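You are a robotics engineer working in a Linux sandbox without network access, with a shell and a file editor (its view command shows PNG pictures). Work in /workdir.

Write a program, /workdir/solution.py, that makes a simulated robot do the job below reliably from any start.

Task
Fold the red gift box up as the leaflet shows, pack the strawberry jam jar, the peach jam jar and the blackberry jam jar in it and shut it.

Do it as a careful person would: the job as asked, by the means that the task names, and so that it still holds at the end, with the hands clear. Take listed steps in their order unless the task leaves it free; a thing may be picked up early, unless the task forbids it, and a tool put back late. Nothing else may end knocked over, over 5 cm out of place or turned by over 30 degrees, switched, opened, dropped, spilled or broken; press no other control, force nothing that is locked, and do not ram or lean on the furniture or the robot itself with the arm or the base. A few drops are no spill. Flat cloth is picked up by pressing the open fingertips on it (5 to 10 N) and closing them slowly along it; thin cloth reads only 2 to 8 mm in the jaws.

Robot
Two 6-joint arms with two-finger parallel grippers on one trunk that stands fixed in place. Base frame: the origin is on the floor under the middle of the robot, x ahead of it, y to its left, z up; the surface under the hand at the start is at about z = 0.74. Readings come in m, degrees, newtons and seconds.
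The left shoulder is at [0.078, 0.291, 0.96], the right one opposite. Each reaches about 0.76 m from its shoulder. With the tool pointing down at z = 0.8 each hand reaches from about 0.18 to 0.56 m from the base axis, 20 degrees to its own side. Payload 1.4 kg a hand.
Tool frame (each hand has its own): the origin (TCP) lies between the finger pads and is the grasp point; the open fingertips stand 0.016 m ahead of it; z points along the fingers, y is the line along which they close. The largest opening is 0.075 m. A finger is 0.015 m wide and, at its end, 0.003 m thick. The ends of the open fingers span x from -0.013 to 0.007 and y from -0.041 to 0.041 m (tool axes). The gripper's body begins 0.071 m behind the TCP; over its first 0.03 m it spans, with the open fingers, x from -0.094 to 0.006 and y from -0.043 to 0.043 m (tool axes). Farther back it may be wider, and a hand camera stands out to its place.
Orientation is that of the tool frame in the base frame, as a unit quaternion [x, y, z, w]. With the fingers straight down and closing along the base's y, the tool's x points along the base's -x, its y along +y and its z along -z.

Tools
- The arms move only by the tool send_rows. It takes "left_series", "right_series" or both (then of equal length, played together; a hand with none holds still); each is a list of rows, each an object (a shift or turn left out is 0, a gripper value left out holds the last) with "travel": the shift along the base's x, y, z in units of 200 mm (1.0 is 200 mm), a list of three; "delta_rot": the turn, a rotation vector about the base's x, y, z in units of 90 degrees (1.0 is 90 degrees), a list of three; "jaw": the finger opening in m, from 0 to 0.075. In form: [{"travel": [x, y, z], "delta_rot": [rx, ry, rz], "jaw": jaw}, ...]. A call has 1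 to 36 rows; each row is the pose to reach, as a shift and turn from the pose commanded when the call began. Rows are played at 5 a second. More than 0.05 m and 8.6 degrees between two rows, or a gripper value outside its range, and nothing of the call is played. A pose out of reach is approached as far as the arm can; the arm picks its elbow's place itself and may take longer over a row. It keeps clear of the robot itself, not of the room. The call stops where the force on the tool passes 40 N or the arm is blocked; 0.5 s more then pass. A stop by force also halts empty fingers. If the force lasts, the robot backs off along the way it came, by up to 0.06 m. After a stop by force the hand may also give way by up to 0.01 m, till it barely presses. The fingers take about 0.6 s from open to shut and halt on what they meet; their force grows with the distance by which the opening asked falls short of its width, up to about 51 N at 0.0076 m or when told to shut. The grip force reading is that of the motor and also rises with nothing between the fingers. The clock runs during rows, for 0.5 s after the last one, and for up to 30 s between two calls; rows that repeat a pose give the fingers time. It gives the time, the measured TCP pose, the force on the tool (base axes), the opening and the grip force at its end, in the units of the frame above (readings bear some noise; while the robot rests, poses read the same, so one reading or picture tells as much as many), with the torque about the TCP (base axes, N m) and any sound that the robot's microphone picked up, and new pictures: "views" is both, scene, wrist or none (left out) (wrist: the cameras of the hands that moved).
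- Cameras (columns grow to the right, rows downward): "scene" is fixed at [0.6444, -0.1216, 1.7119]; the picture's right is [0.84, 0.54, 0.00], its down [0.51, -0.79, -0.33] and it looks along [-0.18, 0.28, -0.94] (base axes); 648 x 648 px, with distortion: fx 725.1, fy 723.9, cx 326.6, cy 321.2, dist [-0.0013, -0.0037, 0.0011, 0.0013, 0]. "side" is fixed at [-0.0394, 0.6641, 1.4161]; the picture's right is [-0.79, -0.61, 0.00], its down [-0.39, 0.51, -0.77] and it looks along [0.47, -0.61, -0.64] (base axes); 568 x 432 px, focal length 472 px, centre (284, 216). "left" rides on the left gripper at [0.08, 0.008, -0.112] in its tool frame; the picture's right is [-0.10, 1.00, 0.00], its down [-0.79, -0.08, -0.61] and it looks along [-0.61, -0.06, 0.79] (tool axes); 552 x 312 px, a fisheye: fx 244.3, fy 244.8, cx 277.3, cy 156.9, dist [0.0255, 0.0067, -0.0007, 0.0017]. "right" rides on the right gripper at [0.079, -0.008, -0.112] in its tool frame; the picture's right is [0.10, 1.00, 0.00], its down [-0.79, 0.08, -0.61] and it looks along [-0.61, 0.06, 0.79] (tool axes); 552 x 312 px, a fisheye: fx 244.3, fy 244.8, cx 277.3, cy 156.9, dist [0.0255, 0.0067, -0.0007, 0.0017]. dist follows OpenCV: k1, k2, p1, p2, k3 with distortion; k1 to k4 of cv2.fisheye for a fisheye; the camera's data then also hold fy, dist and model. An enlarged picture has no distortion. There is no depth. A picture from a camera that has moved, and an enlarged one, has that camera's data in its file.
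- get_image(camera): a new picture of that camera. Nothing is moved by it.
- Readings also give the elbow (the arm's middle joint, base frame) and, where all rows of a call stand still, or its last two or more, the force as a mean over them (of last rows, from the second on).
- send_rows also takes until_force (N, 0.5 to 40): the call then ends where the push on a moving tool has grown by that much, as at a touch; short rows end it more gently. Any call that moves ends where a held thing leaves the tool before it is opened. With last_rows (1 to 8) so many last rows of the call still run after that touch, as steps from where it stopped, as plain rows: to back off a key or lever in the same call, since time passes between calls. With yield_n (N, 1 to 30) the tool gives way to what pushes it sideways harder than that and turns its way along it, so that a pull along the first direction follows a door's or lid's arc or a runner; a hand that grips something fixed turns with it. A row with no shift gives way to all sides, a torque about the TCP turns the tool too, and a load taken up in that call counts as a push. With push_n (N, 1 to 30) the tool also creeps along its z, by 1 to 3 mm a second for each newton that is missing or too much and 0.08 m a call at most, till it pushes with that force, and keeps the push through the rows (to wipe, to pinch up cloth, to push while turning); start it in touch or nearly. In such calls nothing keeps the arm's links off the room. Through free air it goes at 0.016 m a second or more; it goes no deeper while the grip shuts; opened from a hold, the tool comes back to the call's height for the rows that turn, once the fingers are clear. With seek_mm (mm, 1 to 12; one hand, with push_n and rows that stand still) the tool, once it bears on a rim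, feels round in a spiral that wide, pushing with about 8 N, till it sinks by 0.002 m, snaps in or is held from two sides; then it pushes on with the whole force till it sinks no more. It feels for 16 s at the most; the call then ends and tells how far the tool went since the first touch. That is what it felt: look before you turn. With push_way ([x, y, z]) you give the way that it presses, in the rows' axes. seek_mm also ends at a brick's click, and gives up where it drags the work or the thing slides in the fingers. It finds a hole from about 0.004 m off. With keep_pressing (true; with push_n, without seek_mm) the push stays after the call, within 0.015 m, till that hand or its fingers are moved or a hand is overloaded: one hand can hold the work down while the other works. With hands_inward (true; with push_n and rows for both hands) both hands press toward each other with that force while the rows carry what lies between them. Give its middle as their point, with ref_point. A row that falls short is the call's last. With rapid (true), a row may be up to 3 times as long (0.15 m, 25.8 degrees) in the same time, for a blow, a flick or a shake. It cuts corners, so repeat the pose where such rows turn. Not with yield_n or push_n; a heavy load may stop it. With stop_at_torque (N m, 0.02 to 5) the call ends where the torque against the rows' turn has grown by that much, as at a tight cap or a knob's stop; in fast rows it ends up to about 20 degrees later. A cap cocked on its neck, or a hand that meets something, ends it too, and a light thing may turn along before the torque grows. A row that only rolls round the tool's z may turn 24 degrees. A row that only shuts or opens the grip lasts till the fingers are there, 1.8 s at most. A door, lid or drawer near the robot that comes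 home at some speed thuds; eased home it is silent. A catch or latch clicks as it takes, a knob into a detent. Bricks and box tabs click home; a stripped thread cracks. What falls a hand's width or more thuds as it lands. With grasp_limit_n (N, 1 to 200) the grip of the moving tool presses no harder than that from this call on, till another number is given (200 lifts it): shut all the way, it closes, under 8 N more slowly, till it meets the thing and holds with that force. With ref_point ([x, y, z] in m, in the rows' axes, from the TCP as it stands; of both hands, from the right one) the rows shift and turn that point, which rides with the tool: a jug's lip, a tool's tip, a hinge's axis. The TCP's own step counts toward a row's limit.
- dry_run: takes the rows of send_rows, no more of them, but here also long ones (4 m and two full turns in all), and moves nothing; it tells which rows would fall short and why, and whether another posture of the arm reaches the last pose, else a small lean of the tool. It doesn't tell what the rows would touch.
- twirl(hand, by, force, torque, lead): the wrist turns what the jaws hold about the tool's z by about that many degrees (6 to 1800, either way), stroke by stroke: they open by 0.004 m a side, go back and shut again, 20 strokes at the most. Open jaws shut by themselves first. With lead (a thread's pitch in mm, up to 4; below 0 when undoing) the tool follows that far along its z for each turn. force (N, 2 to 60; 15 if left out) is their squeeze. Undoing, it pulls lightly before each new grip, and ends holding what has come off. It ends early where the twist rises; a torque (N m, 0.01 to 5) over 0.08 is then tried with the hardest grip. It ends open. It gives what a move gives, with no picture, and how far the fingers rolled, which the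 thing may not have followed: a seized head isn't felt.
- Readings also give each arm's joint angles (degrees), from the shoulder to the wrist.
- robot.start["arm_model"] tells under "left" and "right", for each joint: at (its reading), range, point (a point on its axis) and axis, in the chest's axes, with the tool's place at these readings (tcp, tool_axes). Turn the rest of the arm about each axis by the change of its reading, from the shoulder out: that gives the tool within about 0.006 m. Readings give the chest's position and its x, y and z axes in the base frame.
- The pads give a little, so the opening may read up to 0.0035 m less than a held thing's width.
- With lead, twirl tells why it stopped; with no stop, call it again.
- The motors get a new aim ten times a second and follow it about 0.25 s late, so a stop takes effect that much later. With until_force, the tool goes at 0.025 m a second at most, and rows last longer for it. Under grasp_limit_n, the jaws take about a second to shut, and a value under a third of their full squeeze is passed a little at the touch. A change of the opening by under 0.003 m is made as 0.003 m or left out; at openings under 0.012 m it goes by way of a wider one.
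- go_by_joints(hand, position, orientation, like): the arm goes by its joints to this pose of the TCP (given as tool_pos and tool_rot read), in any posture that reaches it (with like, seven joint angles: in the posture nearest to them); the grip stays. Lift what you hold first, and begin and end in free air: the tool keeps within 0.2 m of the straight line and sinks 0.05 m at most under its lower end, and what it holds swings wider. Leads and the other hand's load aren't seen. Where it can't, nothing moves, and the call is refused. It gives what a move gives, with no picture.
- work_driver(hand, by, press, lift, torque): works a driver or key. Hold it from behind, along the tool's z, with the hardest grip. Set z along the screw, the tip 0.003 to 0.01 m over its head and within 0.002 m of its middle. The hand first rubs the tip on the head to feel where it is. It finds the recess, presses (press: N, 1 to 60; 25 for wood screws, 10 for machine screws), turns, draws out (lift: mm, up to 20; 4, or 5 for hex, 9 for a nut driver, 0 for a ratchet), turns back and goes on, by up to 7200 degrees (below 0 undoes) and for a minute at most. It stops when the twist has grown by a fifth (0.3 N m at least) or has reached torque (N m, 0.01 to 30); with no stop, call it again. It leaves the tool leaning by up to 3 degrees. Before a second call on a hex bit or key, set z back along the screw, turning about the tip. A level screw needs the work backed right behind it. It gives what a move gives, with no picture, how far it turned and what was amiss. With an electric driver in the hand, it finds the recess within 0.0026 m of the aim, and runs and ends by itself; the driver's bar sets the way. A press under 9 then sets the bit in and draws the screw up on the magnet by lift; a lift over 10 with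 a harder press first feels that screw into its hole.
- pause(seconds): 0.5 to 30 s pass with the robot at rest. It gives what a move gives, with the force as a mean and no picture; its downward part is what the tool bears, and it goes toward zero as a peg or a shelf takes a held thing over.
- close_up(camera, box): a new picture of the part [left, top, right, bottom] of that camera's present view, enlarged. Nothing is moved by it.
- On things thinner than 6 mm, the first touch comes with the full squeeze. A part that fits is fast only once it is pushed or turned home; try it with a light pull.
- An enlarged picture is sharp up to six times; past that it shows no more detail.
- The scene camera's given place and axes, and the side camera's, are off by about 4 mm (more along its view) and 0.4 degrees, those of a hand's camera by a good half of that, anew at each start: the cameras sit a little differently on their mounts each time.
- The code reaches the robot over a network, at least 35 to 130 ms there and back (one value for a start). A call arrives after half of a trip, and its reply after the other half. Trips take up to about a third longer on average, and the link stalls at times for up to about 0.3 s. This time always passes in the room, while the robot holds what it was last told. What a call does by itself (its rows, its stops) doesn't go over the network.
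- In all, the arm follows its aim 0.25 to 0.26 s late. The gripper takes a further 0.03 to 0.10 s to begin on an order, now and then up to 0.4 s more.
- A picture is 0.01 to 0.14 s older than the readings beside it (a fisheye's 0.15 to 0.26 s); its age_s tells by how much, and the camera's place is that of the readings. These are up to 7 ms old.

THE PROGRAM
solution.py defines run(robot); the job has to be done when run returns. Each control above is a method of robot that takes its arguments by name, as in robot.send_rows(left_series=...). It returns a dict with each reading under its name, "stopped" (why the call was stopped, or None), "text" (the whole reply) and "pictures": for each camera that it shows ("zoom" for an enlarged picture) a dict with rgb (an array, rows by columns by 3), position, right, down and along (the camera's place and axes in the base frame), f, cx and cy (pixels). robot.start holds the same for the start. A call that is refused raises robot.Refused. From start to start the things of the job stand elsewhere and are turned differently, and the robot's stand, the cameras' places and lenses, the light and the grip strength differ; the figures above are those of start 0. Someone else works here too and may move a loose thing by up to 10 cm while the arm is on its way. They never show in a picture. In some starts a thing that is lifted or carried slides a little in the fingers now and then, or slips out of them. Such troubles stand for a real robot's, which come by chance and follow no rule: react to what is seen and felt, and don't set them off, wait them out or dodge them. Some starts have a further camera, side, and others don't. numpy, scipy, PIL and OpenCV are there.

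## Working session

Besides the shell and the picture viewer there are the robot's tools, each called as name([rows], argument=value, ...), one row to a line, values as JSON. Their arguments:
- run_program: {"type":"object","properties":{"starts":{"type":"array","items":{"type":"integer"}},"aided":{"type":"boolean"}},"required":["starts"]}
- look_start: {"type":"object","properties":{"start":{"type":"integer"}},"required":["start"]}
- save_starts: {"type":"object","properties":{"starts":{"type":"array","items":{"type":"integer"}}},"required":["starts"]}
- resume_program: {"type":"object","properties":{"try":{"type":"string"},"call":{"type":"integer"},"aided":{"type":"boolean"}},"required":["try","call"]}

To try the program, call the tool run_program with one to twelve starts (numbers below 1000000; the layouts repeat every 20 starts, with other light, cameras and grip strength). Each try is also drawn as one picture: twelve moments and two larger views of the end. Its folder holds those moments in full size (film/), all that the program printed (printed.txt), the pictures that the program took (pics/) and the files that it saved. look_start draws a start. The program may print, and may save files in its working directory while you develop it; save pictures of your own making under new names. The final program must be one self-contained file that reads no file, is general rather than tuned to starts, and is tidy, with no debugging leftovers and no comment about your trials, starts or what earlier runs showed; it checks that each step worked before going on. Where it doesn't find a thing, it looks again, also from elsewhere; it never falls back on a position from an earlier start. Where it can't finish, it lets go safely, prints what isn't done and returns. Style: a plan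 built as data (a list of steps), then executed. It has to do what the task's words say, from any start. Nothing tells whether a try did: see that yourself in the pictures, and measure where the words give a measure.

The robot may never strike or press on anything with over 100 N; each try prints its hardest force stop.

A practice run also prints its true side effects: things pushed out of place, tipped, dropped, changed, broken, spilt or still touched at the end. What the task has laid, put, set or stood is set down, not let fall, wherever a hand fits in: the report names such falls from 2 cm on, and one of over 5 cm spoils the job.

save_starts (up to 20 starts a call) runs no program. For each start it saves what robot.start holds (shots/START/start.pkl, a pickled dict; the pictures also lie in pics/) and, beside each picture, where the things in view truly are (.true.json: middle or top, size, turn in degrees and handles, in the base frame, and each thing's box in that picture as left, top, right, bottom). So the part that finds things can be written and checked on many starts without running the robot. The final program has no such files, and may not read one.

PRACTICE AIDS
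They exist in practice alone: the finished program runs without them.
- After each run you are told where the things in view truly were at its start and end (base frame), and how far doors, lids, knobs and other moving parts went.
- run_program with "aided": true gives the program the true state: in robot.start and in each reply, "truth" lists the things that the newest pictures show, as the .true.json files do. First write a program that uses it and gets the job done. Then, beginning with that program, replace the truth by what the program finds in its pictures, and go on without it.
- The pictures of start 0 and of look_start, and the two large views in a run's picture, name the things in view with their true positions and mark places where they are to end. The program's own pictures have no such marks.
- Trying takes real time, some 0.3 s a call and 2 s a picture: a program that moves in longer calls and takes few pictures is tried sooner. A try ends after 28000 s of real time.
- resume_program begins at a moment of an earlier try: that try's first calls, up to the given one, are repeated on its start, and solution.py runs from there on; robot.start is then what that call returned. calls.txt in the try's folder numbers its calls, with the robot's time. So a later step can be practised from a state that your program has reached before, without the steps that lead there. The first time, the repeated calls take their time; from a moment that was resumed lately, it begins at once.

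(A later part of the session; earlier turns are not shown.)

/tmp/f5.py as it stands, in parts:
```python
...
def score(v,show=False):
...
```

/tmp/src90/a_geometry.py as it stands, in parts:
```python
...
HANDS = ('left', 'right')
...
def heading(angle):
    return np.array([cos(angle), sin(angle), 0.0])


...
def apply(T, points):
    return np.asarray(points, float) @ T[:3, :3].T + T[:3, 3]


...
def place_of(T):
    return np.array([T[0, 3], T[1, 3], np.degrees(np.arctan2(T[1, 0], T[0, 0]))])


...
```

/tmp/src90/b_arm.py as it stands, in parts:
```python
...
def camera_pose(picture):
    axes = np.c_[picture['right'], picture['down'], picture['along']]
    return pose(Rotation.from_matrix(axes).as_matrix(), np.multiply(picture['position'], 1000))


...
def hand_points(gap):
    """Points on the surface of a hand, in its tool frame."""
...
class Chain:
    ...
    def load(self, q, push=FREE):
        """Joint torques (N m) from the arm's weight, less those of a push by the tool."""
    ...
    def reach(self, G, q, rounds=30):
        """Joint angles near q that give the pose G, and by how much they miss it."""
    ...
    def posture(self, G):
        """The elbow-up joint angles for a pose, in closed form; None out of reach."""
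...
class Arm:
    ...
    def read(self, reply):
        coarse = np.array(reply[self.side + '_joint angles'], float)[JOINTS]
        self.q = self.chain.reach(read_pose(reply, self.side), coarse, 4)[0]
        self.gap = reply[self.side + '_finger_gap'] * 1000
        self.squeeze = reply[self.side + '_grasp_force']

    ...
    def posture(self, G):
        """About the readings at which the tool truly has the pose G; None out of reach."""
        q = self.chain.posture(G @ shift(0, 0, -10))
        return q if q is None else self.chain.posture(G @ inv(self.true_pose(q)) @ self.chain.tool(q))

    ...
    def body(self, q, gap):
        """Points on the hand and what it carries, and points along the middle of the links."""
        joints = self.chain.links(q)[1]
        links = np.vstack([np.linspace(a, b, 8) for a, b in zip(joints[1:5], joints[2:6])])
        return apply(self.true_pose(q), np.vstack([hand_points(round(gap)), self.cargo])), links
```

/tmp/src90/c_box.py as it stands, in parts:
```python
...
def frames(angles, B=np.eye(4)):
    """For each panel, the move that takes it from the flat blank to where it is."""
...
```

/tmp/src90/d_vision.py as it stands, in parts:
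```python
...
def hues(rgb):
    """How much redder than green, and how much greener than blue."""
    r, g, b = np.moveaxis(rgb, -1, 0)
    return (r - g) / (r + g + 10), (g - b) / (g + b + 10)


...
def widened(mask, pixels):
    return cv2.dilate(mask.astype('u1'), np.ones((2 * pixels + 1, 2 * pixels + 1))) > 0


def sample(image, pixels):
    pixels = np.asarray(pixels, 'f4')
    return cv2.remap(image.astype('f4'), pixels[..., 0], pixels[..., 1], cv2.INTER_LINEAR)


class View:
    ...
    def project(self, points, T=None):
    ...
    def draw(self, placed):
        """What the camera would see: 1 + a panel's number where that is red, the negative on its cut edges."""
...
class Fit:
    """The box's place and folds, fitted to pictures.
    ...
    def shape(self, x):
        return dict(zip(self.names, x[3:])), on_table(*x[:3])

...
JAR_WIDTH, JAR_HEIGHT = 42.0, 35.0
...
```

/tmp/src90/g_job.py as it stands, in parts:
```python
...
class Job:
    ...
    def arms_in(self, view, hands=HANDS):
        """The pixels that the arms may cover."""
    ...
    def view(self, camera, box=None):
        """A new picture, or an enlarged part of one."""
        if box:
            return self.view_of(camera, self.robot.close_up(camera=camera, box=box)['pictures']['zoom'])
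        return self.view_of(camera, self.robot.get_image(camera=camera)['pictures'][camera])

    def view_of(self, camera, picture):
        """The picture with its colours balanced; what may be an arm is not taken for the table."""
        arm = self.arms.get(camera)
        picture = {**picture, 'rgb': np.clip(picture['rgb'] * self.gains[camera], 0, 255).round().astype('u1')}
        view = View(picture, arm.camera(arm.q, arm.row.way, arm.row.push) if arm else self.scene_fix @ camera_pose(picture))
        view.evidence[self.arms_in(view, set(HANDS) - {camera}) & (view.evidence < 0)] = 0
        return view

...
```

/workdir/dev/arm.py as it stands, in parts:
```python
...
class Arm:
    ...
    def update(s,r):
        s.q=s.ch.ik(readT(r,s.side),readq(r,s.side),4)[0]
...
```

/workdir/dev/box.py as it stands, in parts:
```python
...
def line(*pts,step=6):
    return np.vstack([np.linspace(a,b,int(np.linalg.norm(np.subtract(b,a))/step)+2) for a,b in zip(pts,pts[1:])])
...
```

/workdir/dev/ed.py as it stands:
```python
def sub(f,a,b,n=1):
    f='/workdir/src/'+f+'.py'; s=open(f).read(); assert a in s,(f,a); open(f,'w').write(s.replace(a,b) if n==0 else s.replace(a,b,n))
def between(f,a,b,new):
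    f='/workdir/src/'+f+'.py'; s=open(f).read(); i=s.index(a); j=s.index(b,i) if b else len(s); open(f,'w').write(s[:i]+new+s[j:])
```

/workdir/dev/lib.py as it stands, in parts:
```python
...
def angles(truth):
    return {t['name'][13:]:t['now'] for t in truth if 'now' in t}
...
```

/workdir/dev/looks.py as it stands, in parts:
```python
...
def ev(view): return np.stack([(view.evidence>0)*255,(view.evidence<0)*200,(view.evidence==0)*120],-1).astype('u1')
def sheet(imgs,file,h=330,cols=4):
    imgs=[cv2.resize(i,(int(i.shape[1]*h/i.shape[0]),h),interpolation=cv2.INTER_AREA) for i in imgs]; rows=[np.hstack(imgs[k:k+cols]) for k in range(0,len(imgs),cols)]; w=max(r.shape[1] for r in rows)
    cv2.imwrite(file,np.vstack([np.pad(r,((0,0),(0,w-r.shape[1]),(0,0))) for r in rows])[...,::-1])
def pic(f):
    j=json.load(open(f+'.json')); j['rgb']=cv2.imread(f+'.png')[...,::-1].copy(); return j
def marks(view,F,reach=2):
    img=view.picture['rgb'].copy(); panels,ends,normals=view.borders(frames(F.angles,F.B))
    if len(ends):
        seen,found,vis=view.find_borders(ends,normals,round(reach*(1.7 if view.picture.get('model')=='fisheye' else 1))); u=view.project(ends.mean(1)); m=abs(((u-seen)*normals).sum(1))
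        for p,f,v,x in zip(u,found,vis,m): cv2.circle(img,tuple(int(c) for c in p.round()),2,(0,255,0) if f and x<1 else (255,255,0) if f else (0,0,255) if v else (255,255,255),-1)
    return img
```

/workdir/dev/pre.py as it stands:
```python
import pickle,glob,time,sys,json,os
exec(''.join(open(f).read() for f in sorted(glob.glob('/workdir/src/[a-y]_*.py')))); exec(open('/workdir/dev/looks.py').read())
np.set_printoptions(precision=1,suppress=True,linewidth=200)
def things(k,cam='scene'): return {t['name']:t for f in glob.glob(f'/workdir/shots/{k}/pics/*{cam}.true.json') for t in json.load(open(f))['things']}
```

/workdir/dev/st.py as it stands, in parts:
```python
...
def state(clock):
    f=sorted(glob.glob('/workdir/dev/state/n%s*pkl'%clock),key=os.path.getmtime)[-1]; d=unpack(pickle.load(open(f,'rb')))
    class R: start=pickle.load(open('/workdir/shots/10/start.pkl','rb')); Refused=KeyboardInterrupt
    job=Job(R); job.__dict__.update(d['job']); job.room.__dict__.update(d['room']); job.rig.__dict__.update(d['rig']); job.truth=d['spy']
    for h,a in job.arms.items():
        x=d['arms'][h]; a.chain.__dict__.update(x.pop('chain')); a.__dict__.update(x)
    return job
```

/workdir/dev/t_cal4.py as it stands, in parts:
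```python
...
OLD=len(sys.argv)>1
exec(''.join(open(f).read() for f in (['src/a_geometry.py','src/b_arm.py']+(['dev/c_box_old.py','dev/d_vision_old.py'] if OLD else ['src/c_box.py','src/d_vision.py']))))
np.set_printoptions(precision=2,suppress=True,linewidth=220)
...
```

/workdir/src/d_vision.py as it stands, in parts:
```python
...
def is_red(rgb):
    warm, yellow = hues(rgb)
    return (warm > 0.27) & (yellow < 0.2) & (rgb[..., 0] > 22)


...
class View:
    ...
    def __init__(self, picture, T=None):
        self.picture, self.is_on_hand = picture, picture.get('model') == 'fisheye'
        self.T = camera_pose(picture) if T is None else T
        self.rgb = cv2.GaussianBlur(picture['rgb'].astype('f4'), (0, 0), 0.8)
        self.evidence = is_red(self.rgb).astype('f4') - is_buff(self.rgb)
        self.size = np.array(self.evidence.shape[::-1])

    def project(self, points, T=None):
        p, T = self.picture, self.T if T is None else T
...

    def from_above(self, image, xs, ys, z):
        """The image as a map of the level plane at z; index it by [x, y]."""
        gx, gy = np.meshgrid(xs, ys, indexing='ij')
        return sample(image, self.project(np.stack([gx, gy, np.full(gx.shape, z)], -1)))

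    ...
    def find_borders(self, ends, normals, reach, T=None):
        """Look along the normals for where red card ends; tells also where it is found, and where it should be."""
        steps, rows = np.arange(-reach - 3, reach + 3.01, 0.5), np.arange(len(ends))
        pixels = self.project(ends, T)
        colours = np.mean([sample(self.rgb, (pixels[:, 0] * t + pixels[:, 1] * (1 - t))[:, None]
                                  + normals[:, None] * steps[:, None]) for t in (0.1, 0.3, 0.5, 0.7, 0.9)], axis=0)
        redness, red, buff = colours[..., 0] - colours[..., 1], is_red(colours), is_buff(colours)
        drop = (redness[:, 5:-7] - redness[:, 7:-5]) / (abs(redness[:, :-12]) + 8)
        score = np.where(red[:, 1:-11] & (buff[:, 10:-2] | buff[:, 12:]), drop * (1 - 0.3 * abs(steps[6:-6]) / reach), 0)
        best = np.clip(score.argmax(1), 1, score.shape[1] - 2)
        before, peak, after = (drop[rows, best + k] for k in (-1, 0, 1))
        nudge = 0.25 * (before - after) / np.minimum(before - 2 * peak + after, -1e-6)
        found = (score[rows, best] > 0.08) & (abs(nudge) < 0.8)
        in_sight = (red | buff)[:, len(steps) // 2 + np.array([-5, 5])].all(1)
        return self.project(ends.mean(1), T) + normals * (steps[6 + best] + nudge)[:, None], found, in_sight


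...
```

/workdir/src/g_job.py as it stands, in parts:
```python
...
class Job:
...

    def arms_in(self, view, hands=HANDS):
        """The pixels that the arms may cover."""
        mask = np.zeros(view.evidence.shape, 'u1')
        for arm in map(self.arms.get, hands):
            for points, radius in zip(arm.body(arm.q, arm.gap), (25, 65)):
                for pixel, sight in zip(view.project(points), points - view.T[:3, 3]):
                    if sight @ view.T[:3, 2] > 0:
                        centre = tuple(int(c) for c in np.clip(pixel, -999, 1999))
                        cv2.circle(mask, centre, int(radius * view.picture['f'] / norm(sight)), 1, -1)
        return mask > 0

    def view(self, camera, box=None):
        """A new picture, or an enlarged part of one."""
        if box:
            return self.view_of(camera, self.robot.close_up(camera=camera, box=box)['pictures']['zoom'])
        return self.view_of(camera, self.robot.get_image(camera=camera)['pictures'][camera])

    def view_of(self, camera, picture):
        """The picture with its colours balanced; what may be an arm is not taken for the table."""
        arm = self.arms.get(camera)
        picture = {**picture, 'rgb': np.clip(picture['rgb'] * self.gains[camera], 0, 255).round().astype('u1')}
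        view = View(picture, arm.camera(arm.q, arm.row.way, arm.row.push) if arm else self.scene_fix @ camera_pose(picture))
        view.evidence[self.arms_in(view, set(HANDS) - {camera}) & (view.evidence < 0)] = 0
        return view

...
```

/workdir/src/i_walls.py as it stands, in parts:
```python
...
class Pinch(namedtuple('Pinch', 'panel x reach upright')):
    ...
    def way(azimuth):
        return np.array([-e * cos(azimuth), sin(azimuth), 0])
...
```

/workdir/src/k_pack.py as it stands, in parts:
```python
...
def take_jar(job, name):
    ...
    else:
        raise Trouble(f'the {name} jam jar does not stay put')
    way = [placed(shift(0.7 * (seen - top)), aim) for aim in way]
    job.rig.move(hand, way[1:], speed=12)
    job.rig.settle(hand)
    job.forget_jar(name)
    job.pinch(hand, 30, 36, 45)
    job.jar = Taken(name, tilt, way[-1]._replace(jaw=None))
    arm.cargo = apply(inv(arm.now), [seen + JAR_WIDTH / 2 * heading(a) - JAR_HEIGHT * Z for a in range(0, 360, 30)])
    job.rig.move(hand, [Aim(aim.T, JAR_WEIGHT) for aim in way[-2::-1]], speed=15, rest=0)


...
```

View /tmp/a.png

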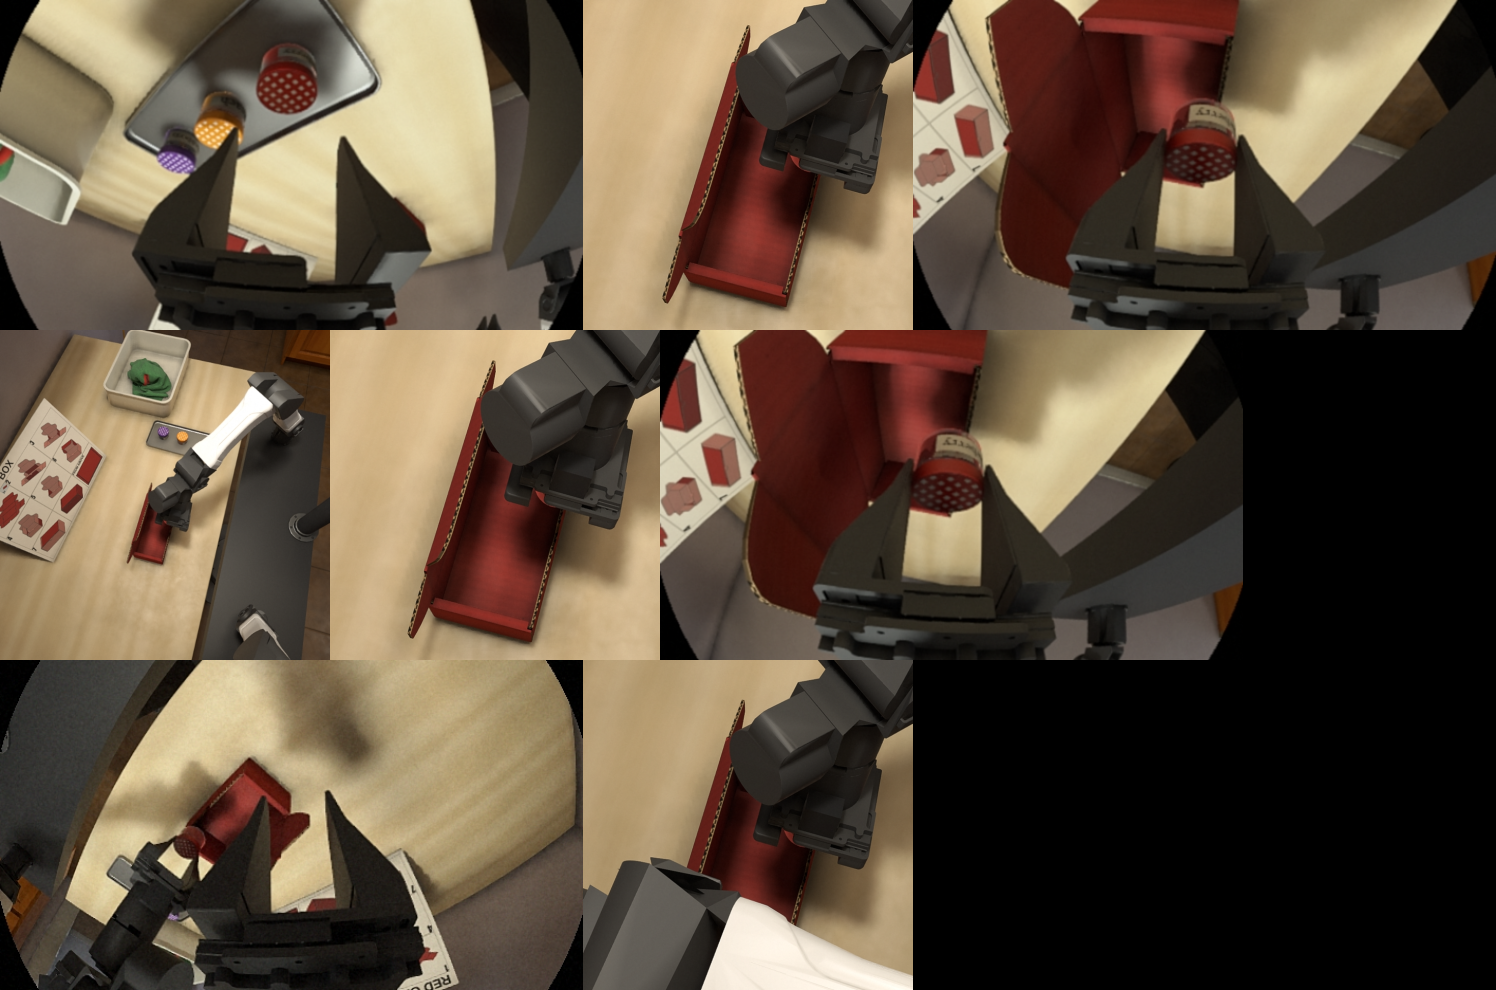

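```bash
cd /workdir; cat dev/st.py; cat > /tmp/s.py <<'E'
exec(open('/workdir/dev/pre.py').read()); exec(open('/workdir/dev/st.py').read())
job=state(793.2)
d='/workdir/runs/092_start27/pics/'
z,r=pic(d+'473_zoom'),pic(d+'474_right')
arm=job.arms['right']
T=camera_pose(r)@inv(arm.mount); arm.q=arm.chain.reach(T,arm.chain.posture(T))[0]
V=[job.view_of('scene',z),job.view_of('right',r)]
doubts={n:2 if n in job.locked else 10 for n in job.angles}
print(job.angles,job.seen,job.locked,job.gains)
for vs in (V,V[:1],V[1:]):
    F=Fit(vs,place_of(job.B),job.angles,doubts,{})
    print(F.share,place_of(F.B),{k:round(v) for k,v in F.angles.items()})
F=Fit(V,place_of(job.B),job.angles,doubts,{})
sheet([marks(v,F,3) for v in V]+[ev(v) for v in V],'/tmp/a.png',h=450,cols=2)
E
python3 /tmp/s.py
```

```text
# offline: job=state(clock) restores a marked state
exec(open('/workdir/dev/pre.py').read())
_src=open('/workdir/dev/aid.py').read(); exec(_src[_src.index('def pack('):_src.index('def mark(')])
def state(clock):
    f=sorted(glob.glob('/workdir/dev/state/n%s*pkl'%clock),key=os.path.getmtime)[-1]; d=unpack(pickle.load(open(f,'rb')))
    class R: start=pickle.load(open('/workdir/shots/10/start.pkl','rb')); Refused=KeyboardInterrupt
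    job=Job(R); job.__dict__.update(d['job']); job.room.__dict__.update(d['room']); job.rig.__dict__.update(d['rig']); job.truth=d['spy']
    for h,a in job.arms.items():
        x=d['arms'][h]; a.chain.__dict__.update(x.pop('chain')); a.__dict__.update(x)
    return job
{'front': 89, 'tuck': np.float64(17.61575636687201), 'back': 89, 'lid': np.float64(4.250627733660112), 'innerR': 96, 'innerL': 96, 'back earR': 90, 'front earR': 90, 'outerR': 90, 'topR': 84, 'back earL': 90, 'front earL': 90, 'outerL': 90, 'topL': 84} {'front': np.float64(88.64139409312413), 'tuck': np.float64(17.61575636687201), 'back': np.float64(89.02542129614594), 'lid': np.float64(4.250627733660112), 'innerR': 60, 'innerL': 60, 'back earR': np.float64(90.0), 'front earR': np.float64(90.0), 'outerR': np.float64(90.51669536182999), 'topR': 53, 'back earL': np.float64(90.0), 'front earL': np.float64(90.0), 'outerL': np.float64(89.54758425550583), 'topL': 53} {'outerR', 'back earL', 'back', 'topL', 'front earR', 'front earL', 'innerL', 'front', 'topR', 'outerL', 'back earR', 'innerR'} {'scene': array([1., 1., 1.]), 'left': array([1., 1., 1.]), 'right': array([1. , 1. , 0.9])}
0.5627705627705628 [386.  107.6 -88.5] {'front': 89, 'tuck': 18, 'back': 89, 'lid': 4, 'innerR': 96, 'innerL': 96, 'back earR': 90, 'front earR': 90, 'outerR': 92, 'topR': 84, 'back earL': 90, 'front earL': 90, 'outerL': 91, 'topL': 84}
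0.6666666666666666 [386.  107.7 -88.5] {'front': 89, 'tuck': 18, 'back': 89, 'lid': 4, 'innerR': 96, 'innerL': 96, 'back earR': 90, 'front earR': 90, 'outerR': 90, 'topR': 84, 'back earL': 90, 'front earL': 90, 'outerL': 90, 'topL': 84}
0.4148936170212766 [387.9 108.4 -88.7] {'front': 89, 'tuck': 20, 'back': 89, 'lid': 3, 'innerR': 96, 'innerL': 96, 'back earR': 90, 'front earR': 90, 'outerR': 91, 'topR': 84, 'back earL': 90, 'front earL': 90, 'outerL': 91, 'topL': 84}
```

View /tmp/a.png

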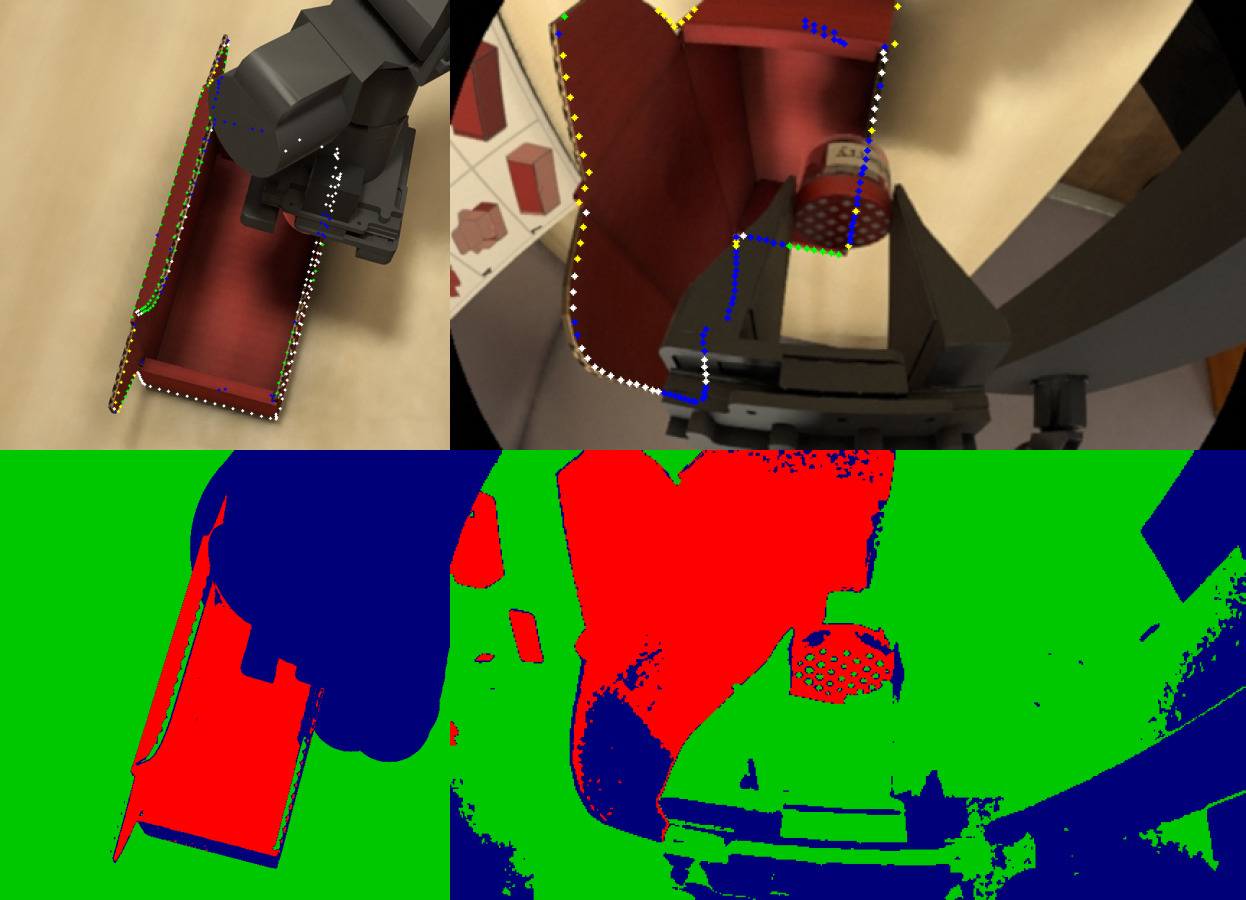

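```bash
cd /workdir; cat > /tmp/s.py <<'E'
exec(open('/workdir/dev/pre.py').read())
import random
random.seed(1)
H={}
for run in sorted(glob.glob('/workdir/runs/092_start*'))+sorted(glob.glob('/workdir/runs/089_start*')):
    fs=sorted(glob.glob(run+'/look*.pkl')); fs=[f for f in fs if int(f[-7:-4])<520]
    out=[]
    for f in random.sample(fs,min(8,len(fs))):
        d=load(f)
        ang={**d['guess'][1]}; ang.update({k:v for k,v in d['ang'].items() if k in d['fresh'] and k in ang and k[:3] not in('top','inn')})
        for v in d['V']:
            lab=v.draw(frames(ang,d['B'])); ins=~widened(lab<=0,3); outs=~widened(lab!=0,8)
            w,y=hues(v.rgb); ok=v.rgb[...,0]>22
            for key,m in (('in',ins),('out',outs)):
                h=np.histogram2d(w[m&ok],y[m&ok],bins=[np.arange(-.1,.81,.01),np.arange(-.2,.61,.01)])[0]
                H[key,v.is_on_hand]=H.get((key,v.is_on_hand),0)+h
            m=ins&ok&(w>0.3)
            out.append((v.is_on_hand,(y[m]>0.2).mean() if m.any() else 0))
    print(run[-11:],['%.2f'%np.mean([x for h,x in out if h==k] or [0]) for k in (False,True)])
pickle.dump(H,open('/tmp/H.pkl','wb'))
ims=[]
for hand in (False,True):
    a,b=(np.log1p(H[k,hand])/np.log1p(H[k,hand]).max()*255 for k in ('in','out'))
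    im=cv2.resize(np.stack([a,b,0*a],-1).astype('u1').transpose(1,0,2)[::-1].copy(),None,fx=7,fy=7,interpolation=0)
    for w in (0,.22,.27,.4,.5): cv2.line(im,(int((w+.1)*700),0),(int((w+.1)*700),560),(90,90,255))
    for y in (0,.06,.2,.3): cv2.line(im,(0,560-int((y+.2)*700)),(630,560-int((y+.2)*700)),(90,90,255))
    ims.append(im)
sheet(ims,'/tmp/a.png',h=560,cols=2)
E
python3 /tmp/s.py
```

```text
092_start20 ['0.29', '0.17']
092_start22 ['0.01', '0.00']
092_start26 ['0.07', '0.09']
092_start27 ['0.01', '0.15']
092_start28 ['0.03', '0.04']
092_start30 ['0.02', '0.08']
092_start31 ['0.00', '0.00']
092_start32 ['0.02', '0.06']
092_start33 ['0.04', '0.05']
092_start36 ['0.00', '0.01']
092_start37 ['0.01', '0.19']
092_start38 ['0.02', '0.04']
089_start21 ['0.01', '0.06']
089_start23 ['0.02', '0.28']
089_start24 ['0.00', '0.01']
089_start25 ['0.00', '0.11']
089_start26 ['0.03', '0.01']
089_start28 ['0.00', '0.05']
089_start29 ['0.02', '0.12']
089_start32 ['0.00', '0.02']
089_start34 ['0.08', '0.04']
089_start35 ['0.00', '0.01']
089_start38 ['0.01', '0.06']
089_start39 ['0.00', '0.04']
```

View /tmp/a.png

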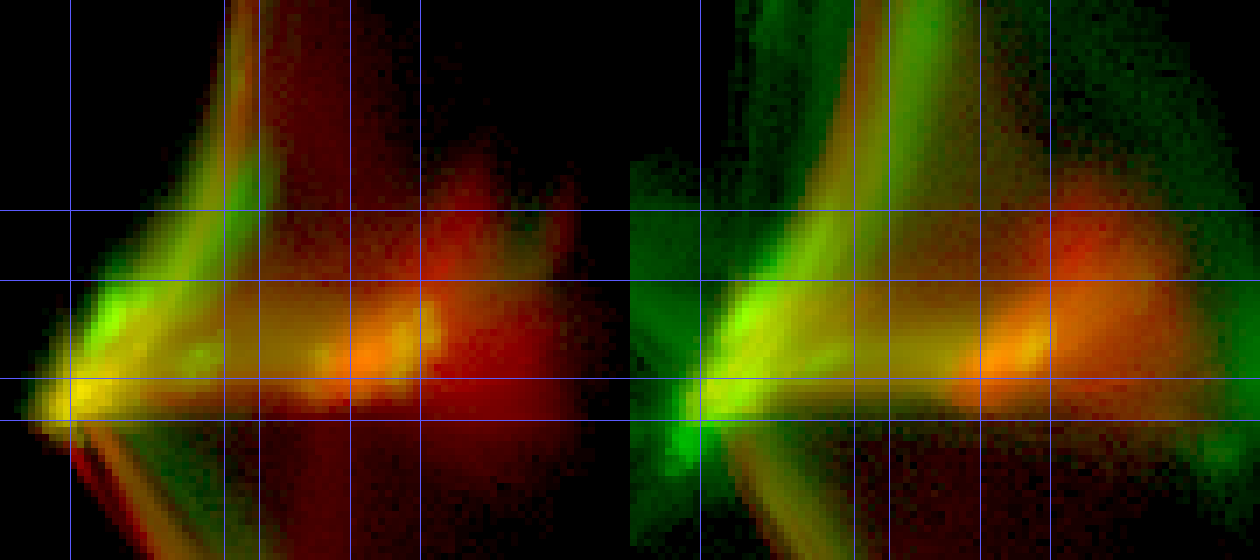

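```bash
cd /workdir; cat > /tmp/e.py <<'E'
exec(open('/workdir/dev/ed.py').read())
sub('d_vision',"(warm > 0.27) & (yellow < 0.2) & (rgb[..., 0] > 22)","(warm > 0.27) & (yellow < 0.72 * warm) & (rgb[..., 0] > 22)")
sub('d_vision',"""        self.size = np.array(self.evidence.shape[::-1])
""","""        self.size = np.array(self.evidence.shape[::-1])
        self.hidden = np.zeros(self.evidence.shape, bool)
""")
sub('d_vision',"""    def from_above(self""","""    def covered_by(self, points, radius):
        \"\"\"The pixels that balls round these points cover.\"\"\"
        mask = np.zeros(self.evidence.shape, 'u1')
        for pixel, sight in zip(self.project(points), points - self.T[:3, 3]):
            if sight @ self.T[:3, 2] > radius:
                centre = tuple(int(c) for c in np.clip(pixel, -999, 1999))
                cv2.circle(mask, centre, int(radius * self.picture['f'] / norm(sight)), 1, -1)
        return mask > 0

    def from_above(self""")
sub('d_vision',"""        in_sight = (red | buff)[:, len(steps) // 2 + np.array([-5, 5])].all(1)
""","""        in_sight = (red | buff)[:, len(steps) // 2 + np.array([-5, 5])].all(1) & ~sample(self.hidden, pixels).any(1)
""")
between('g_job',"    def arms_in(self","    def view(self","""    def arms_in(self, view, hands=HANDS):
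        \"\"\"The pixels that the arms may cover.\"\"\"
        return np.any([view.covered_by(points, radius) for arm in map(self.arms.get, hands)
                       for points, radius in zip(arm.body(arm.q, arm.gap), (25, 65))], axis=0)

""")
sub('g_job',"""        view.evidence[self.arms_in(view, set(HANDS) - {camera}) & (view.evidence < 0)] = 0
""","""        if arm:
            view.hidden = view.covered_by(arm.body(arm.q, arm.gap)[0], 6)
        view.evidence[(view.hidden | self.arms_in(view, set(HANDS) - {camera})) & (view.evidence < 0)] = 0
""")
E
cat dev/ed.py; grep -n "arms_in" src/*.py
```

```text
def sub(f,a,b,n=1):
    f='/workdir/src/'+f+'.py'; s=open(f).read(); assert a in s,(f,a); open(f,'w').write(s.replace(a,b) if n==0 else s.replace(a,b,n))
def between(f,a,b,new):
    f='/workdir/src/'+f+'.py'; s=open(f).read(); i=s.index(a); j=s.index(b,i) if b else len(s); open(f,'w').write(s[:i]+new+s[j:])
src/g_job.py:45:    def arms_in(self, view, hands=HANDS):
src/g_job.py:67:        view.evidence[self.arms_in(view, set(HANDS) - {camera}) & (view.evidence < 0)] = 0
src/h_survey.py:6:    sights = [(first, job.arms_in(first))]
src/h_survey.py:17:    sights.append((view, job.arms_in(view)))
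```

```bash
cd /workdir; cat > /tmp/e.py <<'E'
exec(open('/workdir/dev/ed.py').read())
sub('d_vision',"(warm > 0.27) & (yellow < 0.2) & (rgb[..., 0] > 22)","(warm > 0.27) & (yellow < 0.72 * warm) & (rgb[..., 0] > 22)")
sub('d_vision',"""        self.size = np.array(self.evidence.shape[::-1])
""","""        self.size = np.array(self.evidence.shape[::-1])
        self.hidden = np.zeros(self.evidence.shape, 'u1')
""")
sub('d_vision',"""    def from_above(self""","""    def hide(self, points):
        \"\"\"Note that something with these corners is in the way.\"\"\"
        if len(points):
            cv2.fillConvexPoly(self.hidden, cv2.convexHull(self.project(points).astype('i4')), 1)

    def from_above(self""")
sub('d_vision',"""        in_sight = (red | buff)[:, len(steps) // 2 + np.array([-5, 5])].all(1)
""","""        in_sight = (red | buff)[:, len(steps) // 2 + np.array([-5, 5])].all(1) & ~sample(self.hidden, pixels).any(1)
""")
sub('g_job',"""        view.evidence[self.arms_in(view, set(HANDS) - {camera}) & (view.evidence < 0)] = 0
""","""        if arm:
            points = hand_points(round(arm.gap))
            y, z = points[:, 1:].T
            for part in (points[(z > -60) & (y < 0)], points[(z > -60) & (y > 0)], points[abs(z + 75) < 15], arm.cargo):
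                view.hide(apply(arm.now, part))
        view.evidence[((view.hidden > 0) | self.arms_in(view, set(HANDS) - {camera})) & (view.evidence < 0)] = 0
""")
sub('k_pack',"""    arm.cargo = apply(inv(arm.now), [seen + JAR_WIDTH / 2 * heading(a) - JAR_HEIGHT * Z for a in range(0, 360, 30)])
""","""    arm.cargo = apply(inv(arm.now), [seen + JAR_WIDTH / 2 * heading(angle) - depth * Z
                                     for angle in range(0, 360, 30) for depth in (0, JAR_HEIGHT)])
""")
E
python3 /tmp/e.py; cat > /tmp/s.py <<'E'
exec(open('/workdir/dev/st.py').read())
job=state(793.2)
d='/workdir/runs/092_start27/pics/'
z,r=pic(d+'473_zoom'),pic(d+'474_right')
arm=job.arms['right']; arm.cargo=np.vstack([arm.cargo,arm.cargo+inv(arm.now)[:3,:3]@Z*35])
T=camera_pose(r)@inv(arm.mount); arm.q=arm.chain.reach(T,arm.chain.posture(T))[0]
V=[job.view_of('scene',z),job.view_of('right',r)]
doubts={n:2 if n in job.locked else 10 for n in job.angles}
for vs in (V,V[:1],V[1:]):
    F=Fit(vs,place_of(job.B),job.angles,doubts,{})
    print(F.share,place_of(F.B),{k:round(v) for k,v in F.angles.items()})
F=Fit(V,place_of(job.B),job.angles,doubts,{})
m=marks(V[1],F,3); m[V[1].hidden>0,2]+=70
sheet([marks(V[0],F,3),m]+[ev(v) for v in V],'/tmp/a.png',h=450,cols=2)
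E
python3 /tmp/s.py
```

```text
0.7307692307692307 [386.  106.9 -88.4] {'front': 89, 'tuck': 18, 'back': 89, 'lid': 5, 'innerR': 96, 'innerL': 96, 'back earR': 90, 'front earR': 90, 'outerR': 92, 'topR': 84, 'back earL': 90, 'front earL': 90, 'outerL': 91, 'topL': 84}
0.751269035532995 [386.  106.9 -88.4] {'front': 89, 'tuck': 18, 'back': 89, 'lid': 5, 'innerR': 96, 'innerL': 96, 'back earR': 90, 'front earR': 90, 'outerR': 90, 'topR': 84, 'back earL': 90, 'front earL': 90, 'outerL': 91, 'topL': 84}
0.6571428571428571 [387.6 108.2 -88.6] {'front': 89, 'tuck': 18, 'back': 89, 'lid': 4, 'innerR': 96, 'innerL': 96, 'back earR': 90, 'front earR': 90, 'outerR': 91, 'topR': 84, 'back earL': 90, 'front earL': 90, 'outerL': 91, 'topL': 84}
```

View /tmp/a.png

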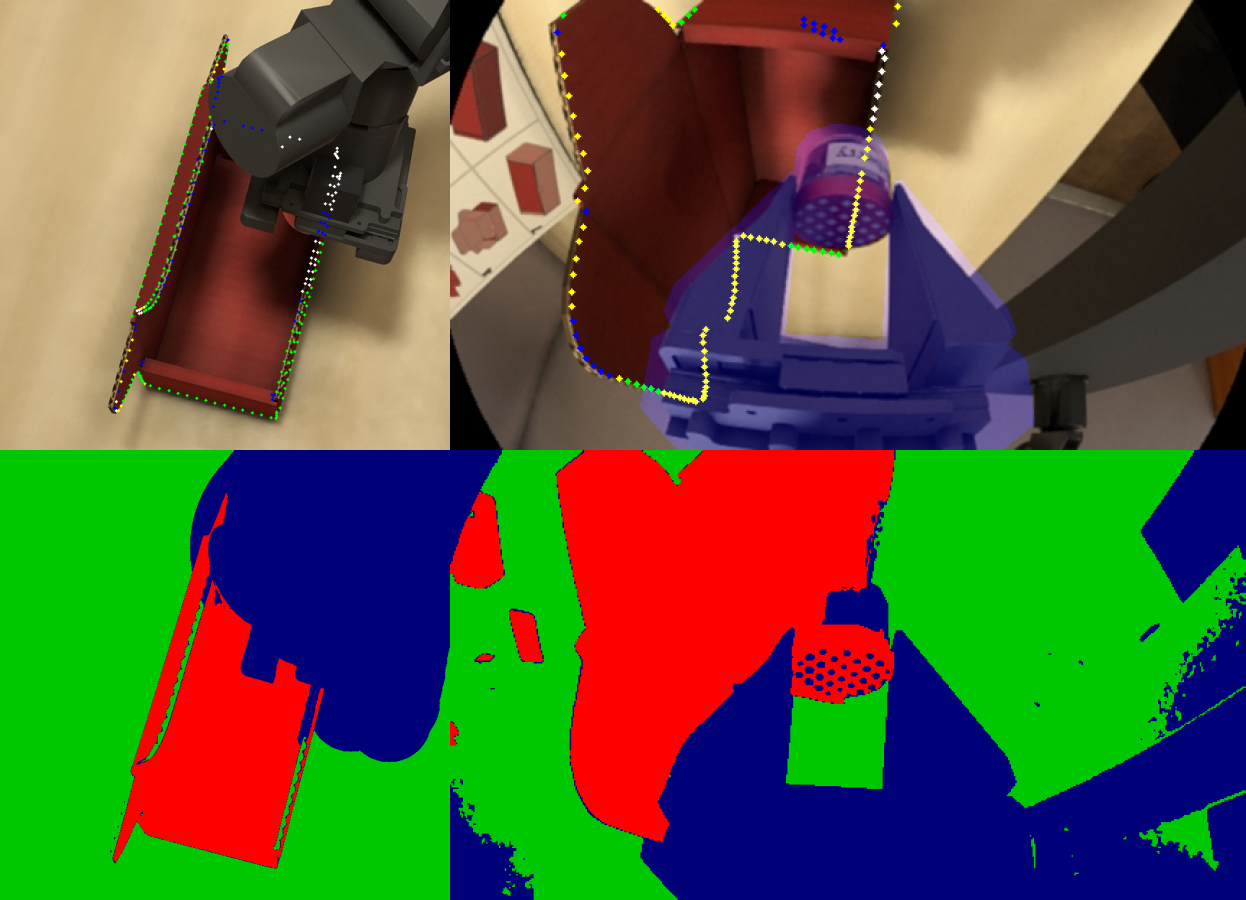

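```bash
cd /workdir; cat > /tmp/e.py <<'E'
exec(open('/workdir/dev/ed.py').read())
sub('d_vision',"""        found = (score[rows, best] > 0.08) & (abs(nudge) < 0.8)
        in_sight = (red | buff)[:, len(steps) // 2 + np.array([-5, 5])].all(1) & ~sample(self.hidden, pixels).any(1)
""","""        clear = ~sample(self.hidden, pixels).any(1)
        found = clear & (score[rows, best] > 0.08) & (abs(nudge) < 0.8)
        in_sight = clear & (red | buff)[:, len(steps) // 2 + np.array([-5, 5])].all(1)
""")
E
python3 /tmp/e.py; grep -n "is_red\|is_buff" src/*.py | grep -v d_vision; cat > dev/t_looks.py <<'E'
exec(open('/workdir/dev/pre.py').read())
import random
if sys.argv[1]=='old':
    def is_red(rgb):
        warm, yellow = hues(rgb); return (warm > 0.27) & (yellow < 0.2) & (rgb[..., 0] > 22)
fs=sorted(glob.glob('/workdir/runs/092_start*/look*.pkl')); fs=[f for f in fs if 'start27' not in f or int(f[-7:-4])<450]; random.seed(2); fs=random.sample(fs,170); out=[]
for f in fs:
    d=load(f)
    for v,m in zip(d['V'],d['masks']):
        m=np.unpackbits(m)[:v.evidence.size].reshape(v.evidence.shape)>0; v.evidence[(v.evidence<0)&~m]=0
    F=Fit(d['V'],*d['guess']); e=place_of(inv(d['B'])@F.B)
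    bad=[abs(v-d['ang'][k]) for k,v in F.angles.items() if k in d['fresh'] and k[:3] not in ('top','inn')]
    out.append([norm(e[:2]),abs(e[2]),F.share,max(bad,default=0)])
    if norm(e[:2])>4 or max(bad,default=0)>9 or F.share<.6: print(d['name'],np.round(out[-1],2).tolist())
out=np.array(out); np.set_printoptions(precision=2); print(sys.argv[1],np.percentile(out,[5,50,90,97],axis=0))
E
(OMP_NUM_THREADS=1 python3 dev/t_looks.py old > /tmp/o1 2>&1 &); OMP_NUM_THREADS=1 python3 dev/t_looks.py new > /tmp/o2 2>&1; sleep 5; cat /tmp/o1 /tmp/o2
```

```text
src/f_room.py:21:            buff, (warm, yellow) = is_buff(view.rgb) & ~hidden, hues(view.rgb)
092s26:548 [1.41, 1.03, 0.58, 2.66]
092s33:239 [1.56, 0.71, 0.89, 15.5]
092s31:211 [0.33, 0.22, 0.88, 13.57]
092s30:542 [0.95, 0.36, 0.87, 15.74]
092s26:606 [0.27, 0.96, 0.6, 2.06]
092s28:401 [1.35, 0.07, 0.69, 9.5]
092s33:403 [3.06, 0.64, 0.58, 2.15]
092s28:536 [0.9, 0.12, 0.89, 17.48]
092s37:270 [1.68, 0.14, 0.57, 0.73]
092s32:534 [0.54, 0.22, 0.87, 9.37]
092s26:340 [0.81, 0.5, 0.76, 14.61]
092s26:626 [1.59, 0.38, 0.7, 29.74]
092s33:555 [2.22, 0.37, 0.89, 9.56]
092s38:559 [0.47, 0.24, 0.93, 31.2]
092s26:345 [0.34, 0.59, 0.9, 9.31]
092s20:296 [1.43, 0.06, 0.85, 22.19]
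092s20:532 [0.75, 0.28, 0.8, 19.22]
092s20:147 [0.7, 0.06, 0.79, 16.27]
old [[ 0.33  0.02  0.65  0.22]
 [ 0.88  0.28  0.83  1.74]
 [ 2.    0.73  0.9   7.11]
 [ 2.85  0.92  0.92 16.24]]
092s33:239 [1.57, 0.71, 0.8, 15.54]
092s31:211 [0.31, 0.21, 0.88, 15.86]
092s30:542 [0.96, 0.38, 0.88, 15.64]
092s28:401 [1.4, 0.05, 0.77, 9.18]
092s28:536 [0.85, 0.08, 0.89, 16.56]
092s37:270 [1.69, 0.14, 0.54, 0.48]
092s32:534 [0.54, 0.21, 0.89, 15.82]
092s26:340 [0.63, 0.51, 0.8, 15.67]
092s20:495 [0.72, 0.05, 0.81, 19.77]
092s33:555 [2.24, 0.38, 0.9, 9.56]
092s26:345 [0.42, 0.6, 0.85, 15.79]
092s33:549 [2.21, 0.37, 0.92, 19.58]
092s20:296 [1.46, 0.04, 0.74, 36.45]
092s20:532 [0.93, 0.29, 0.82, 19.27]
092s20:257 [0.11, 0.28, 0.84, 21.89]
092s20:147 [0.7, 0.06, 0.79, 16.27]
new [[ 0.35  0.03  0.66  0.25]
 [ 0.91  0.29  0.83  1.79]
 [ 2.06  0.73  0.9   7.98]
 [ 2.97  0.91  0.93 16.54]]
```

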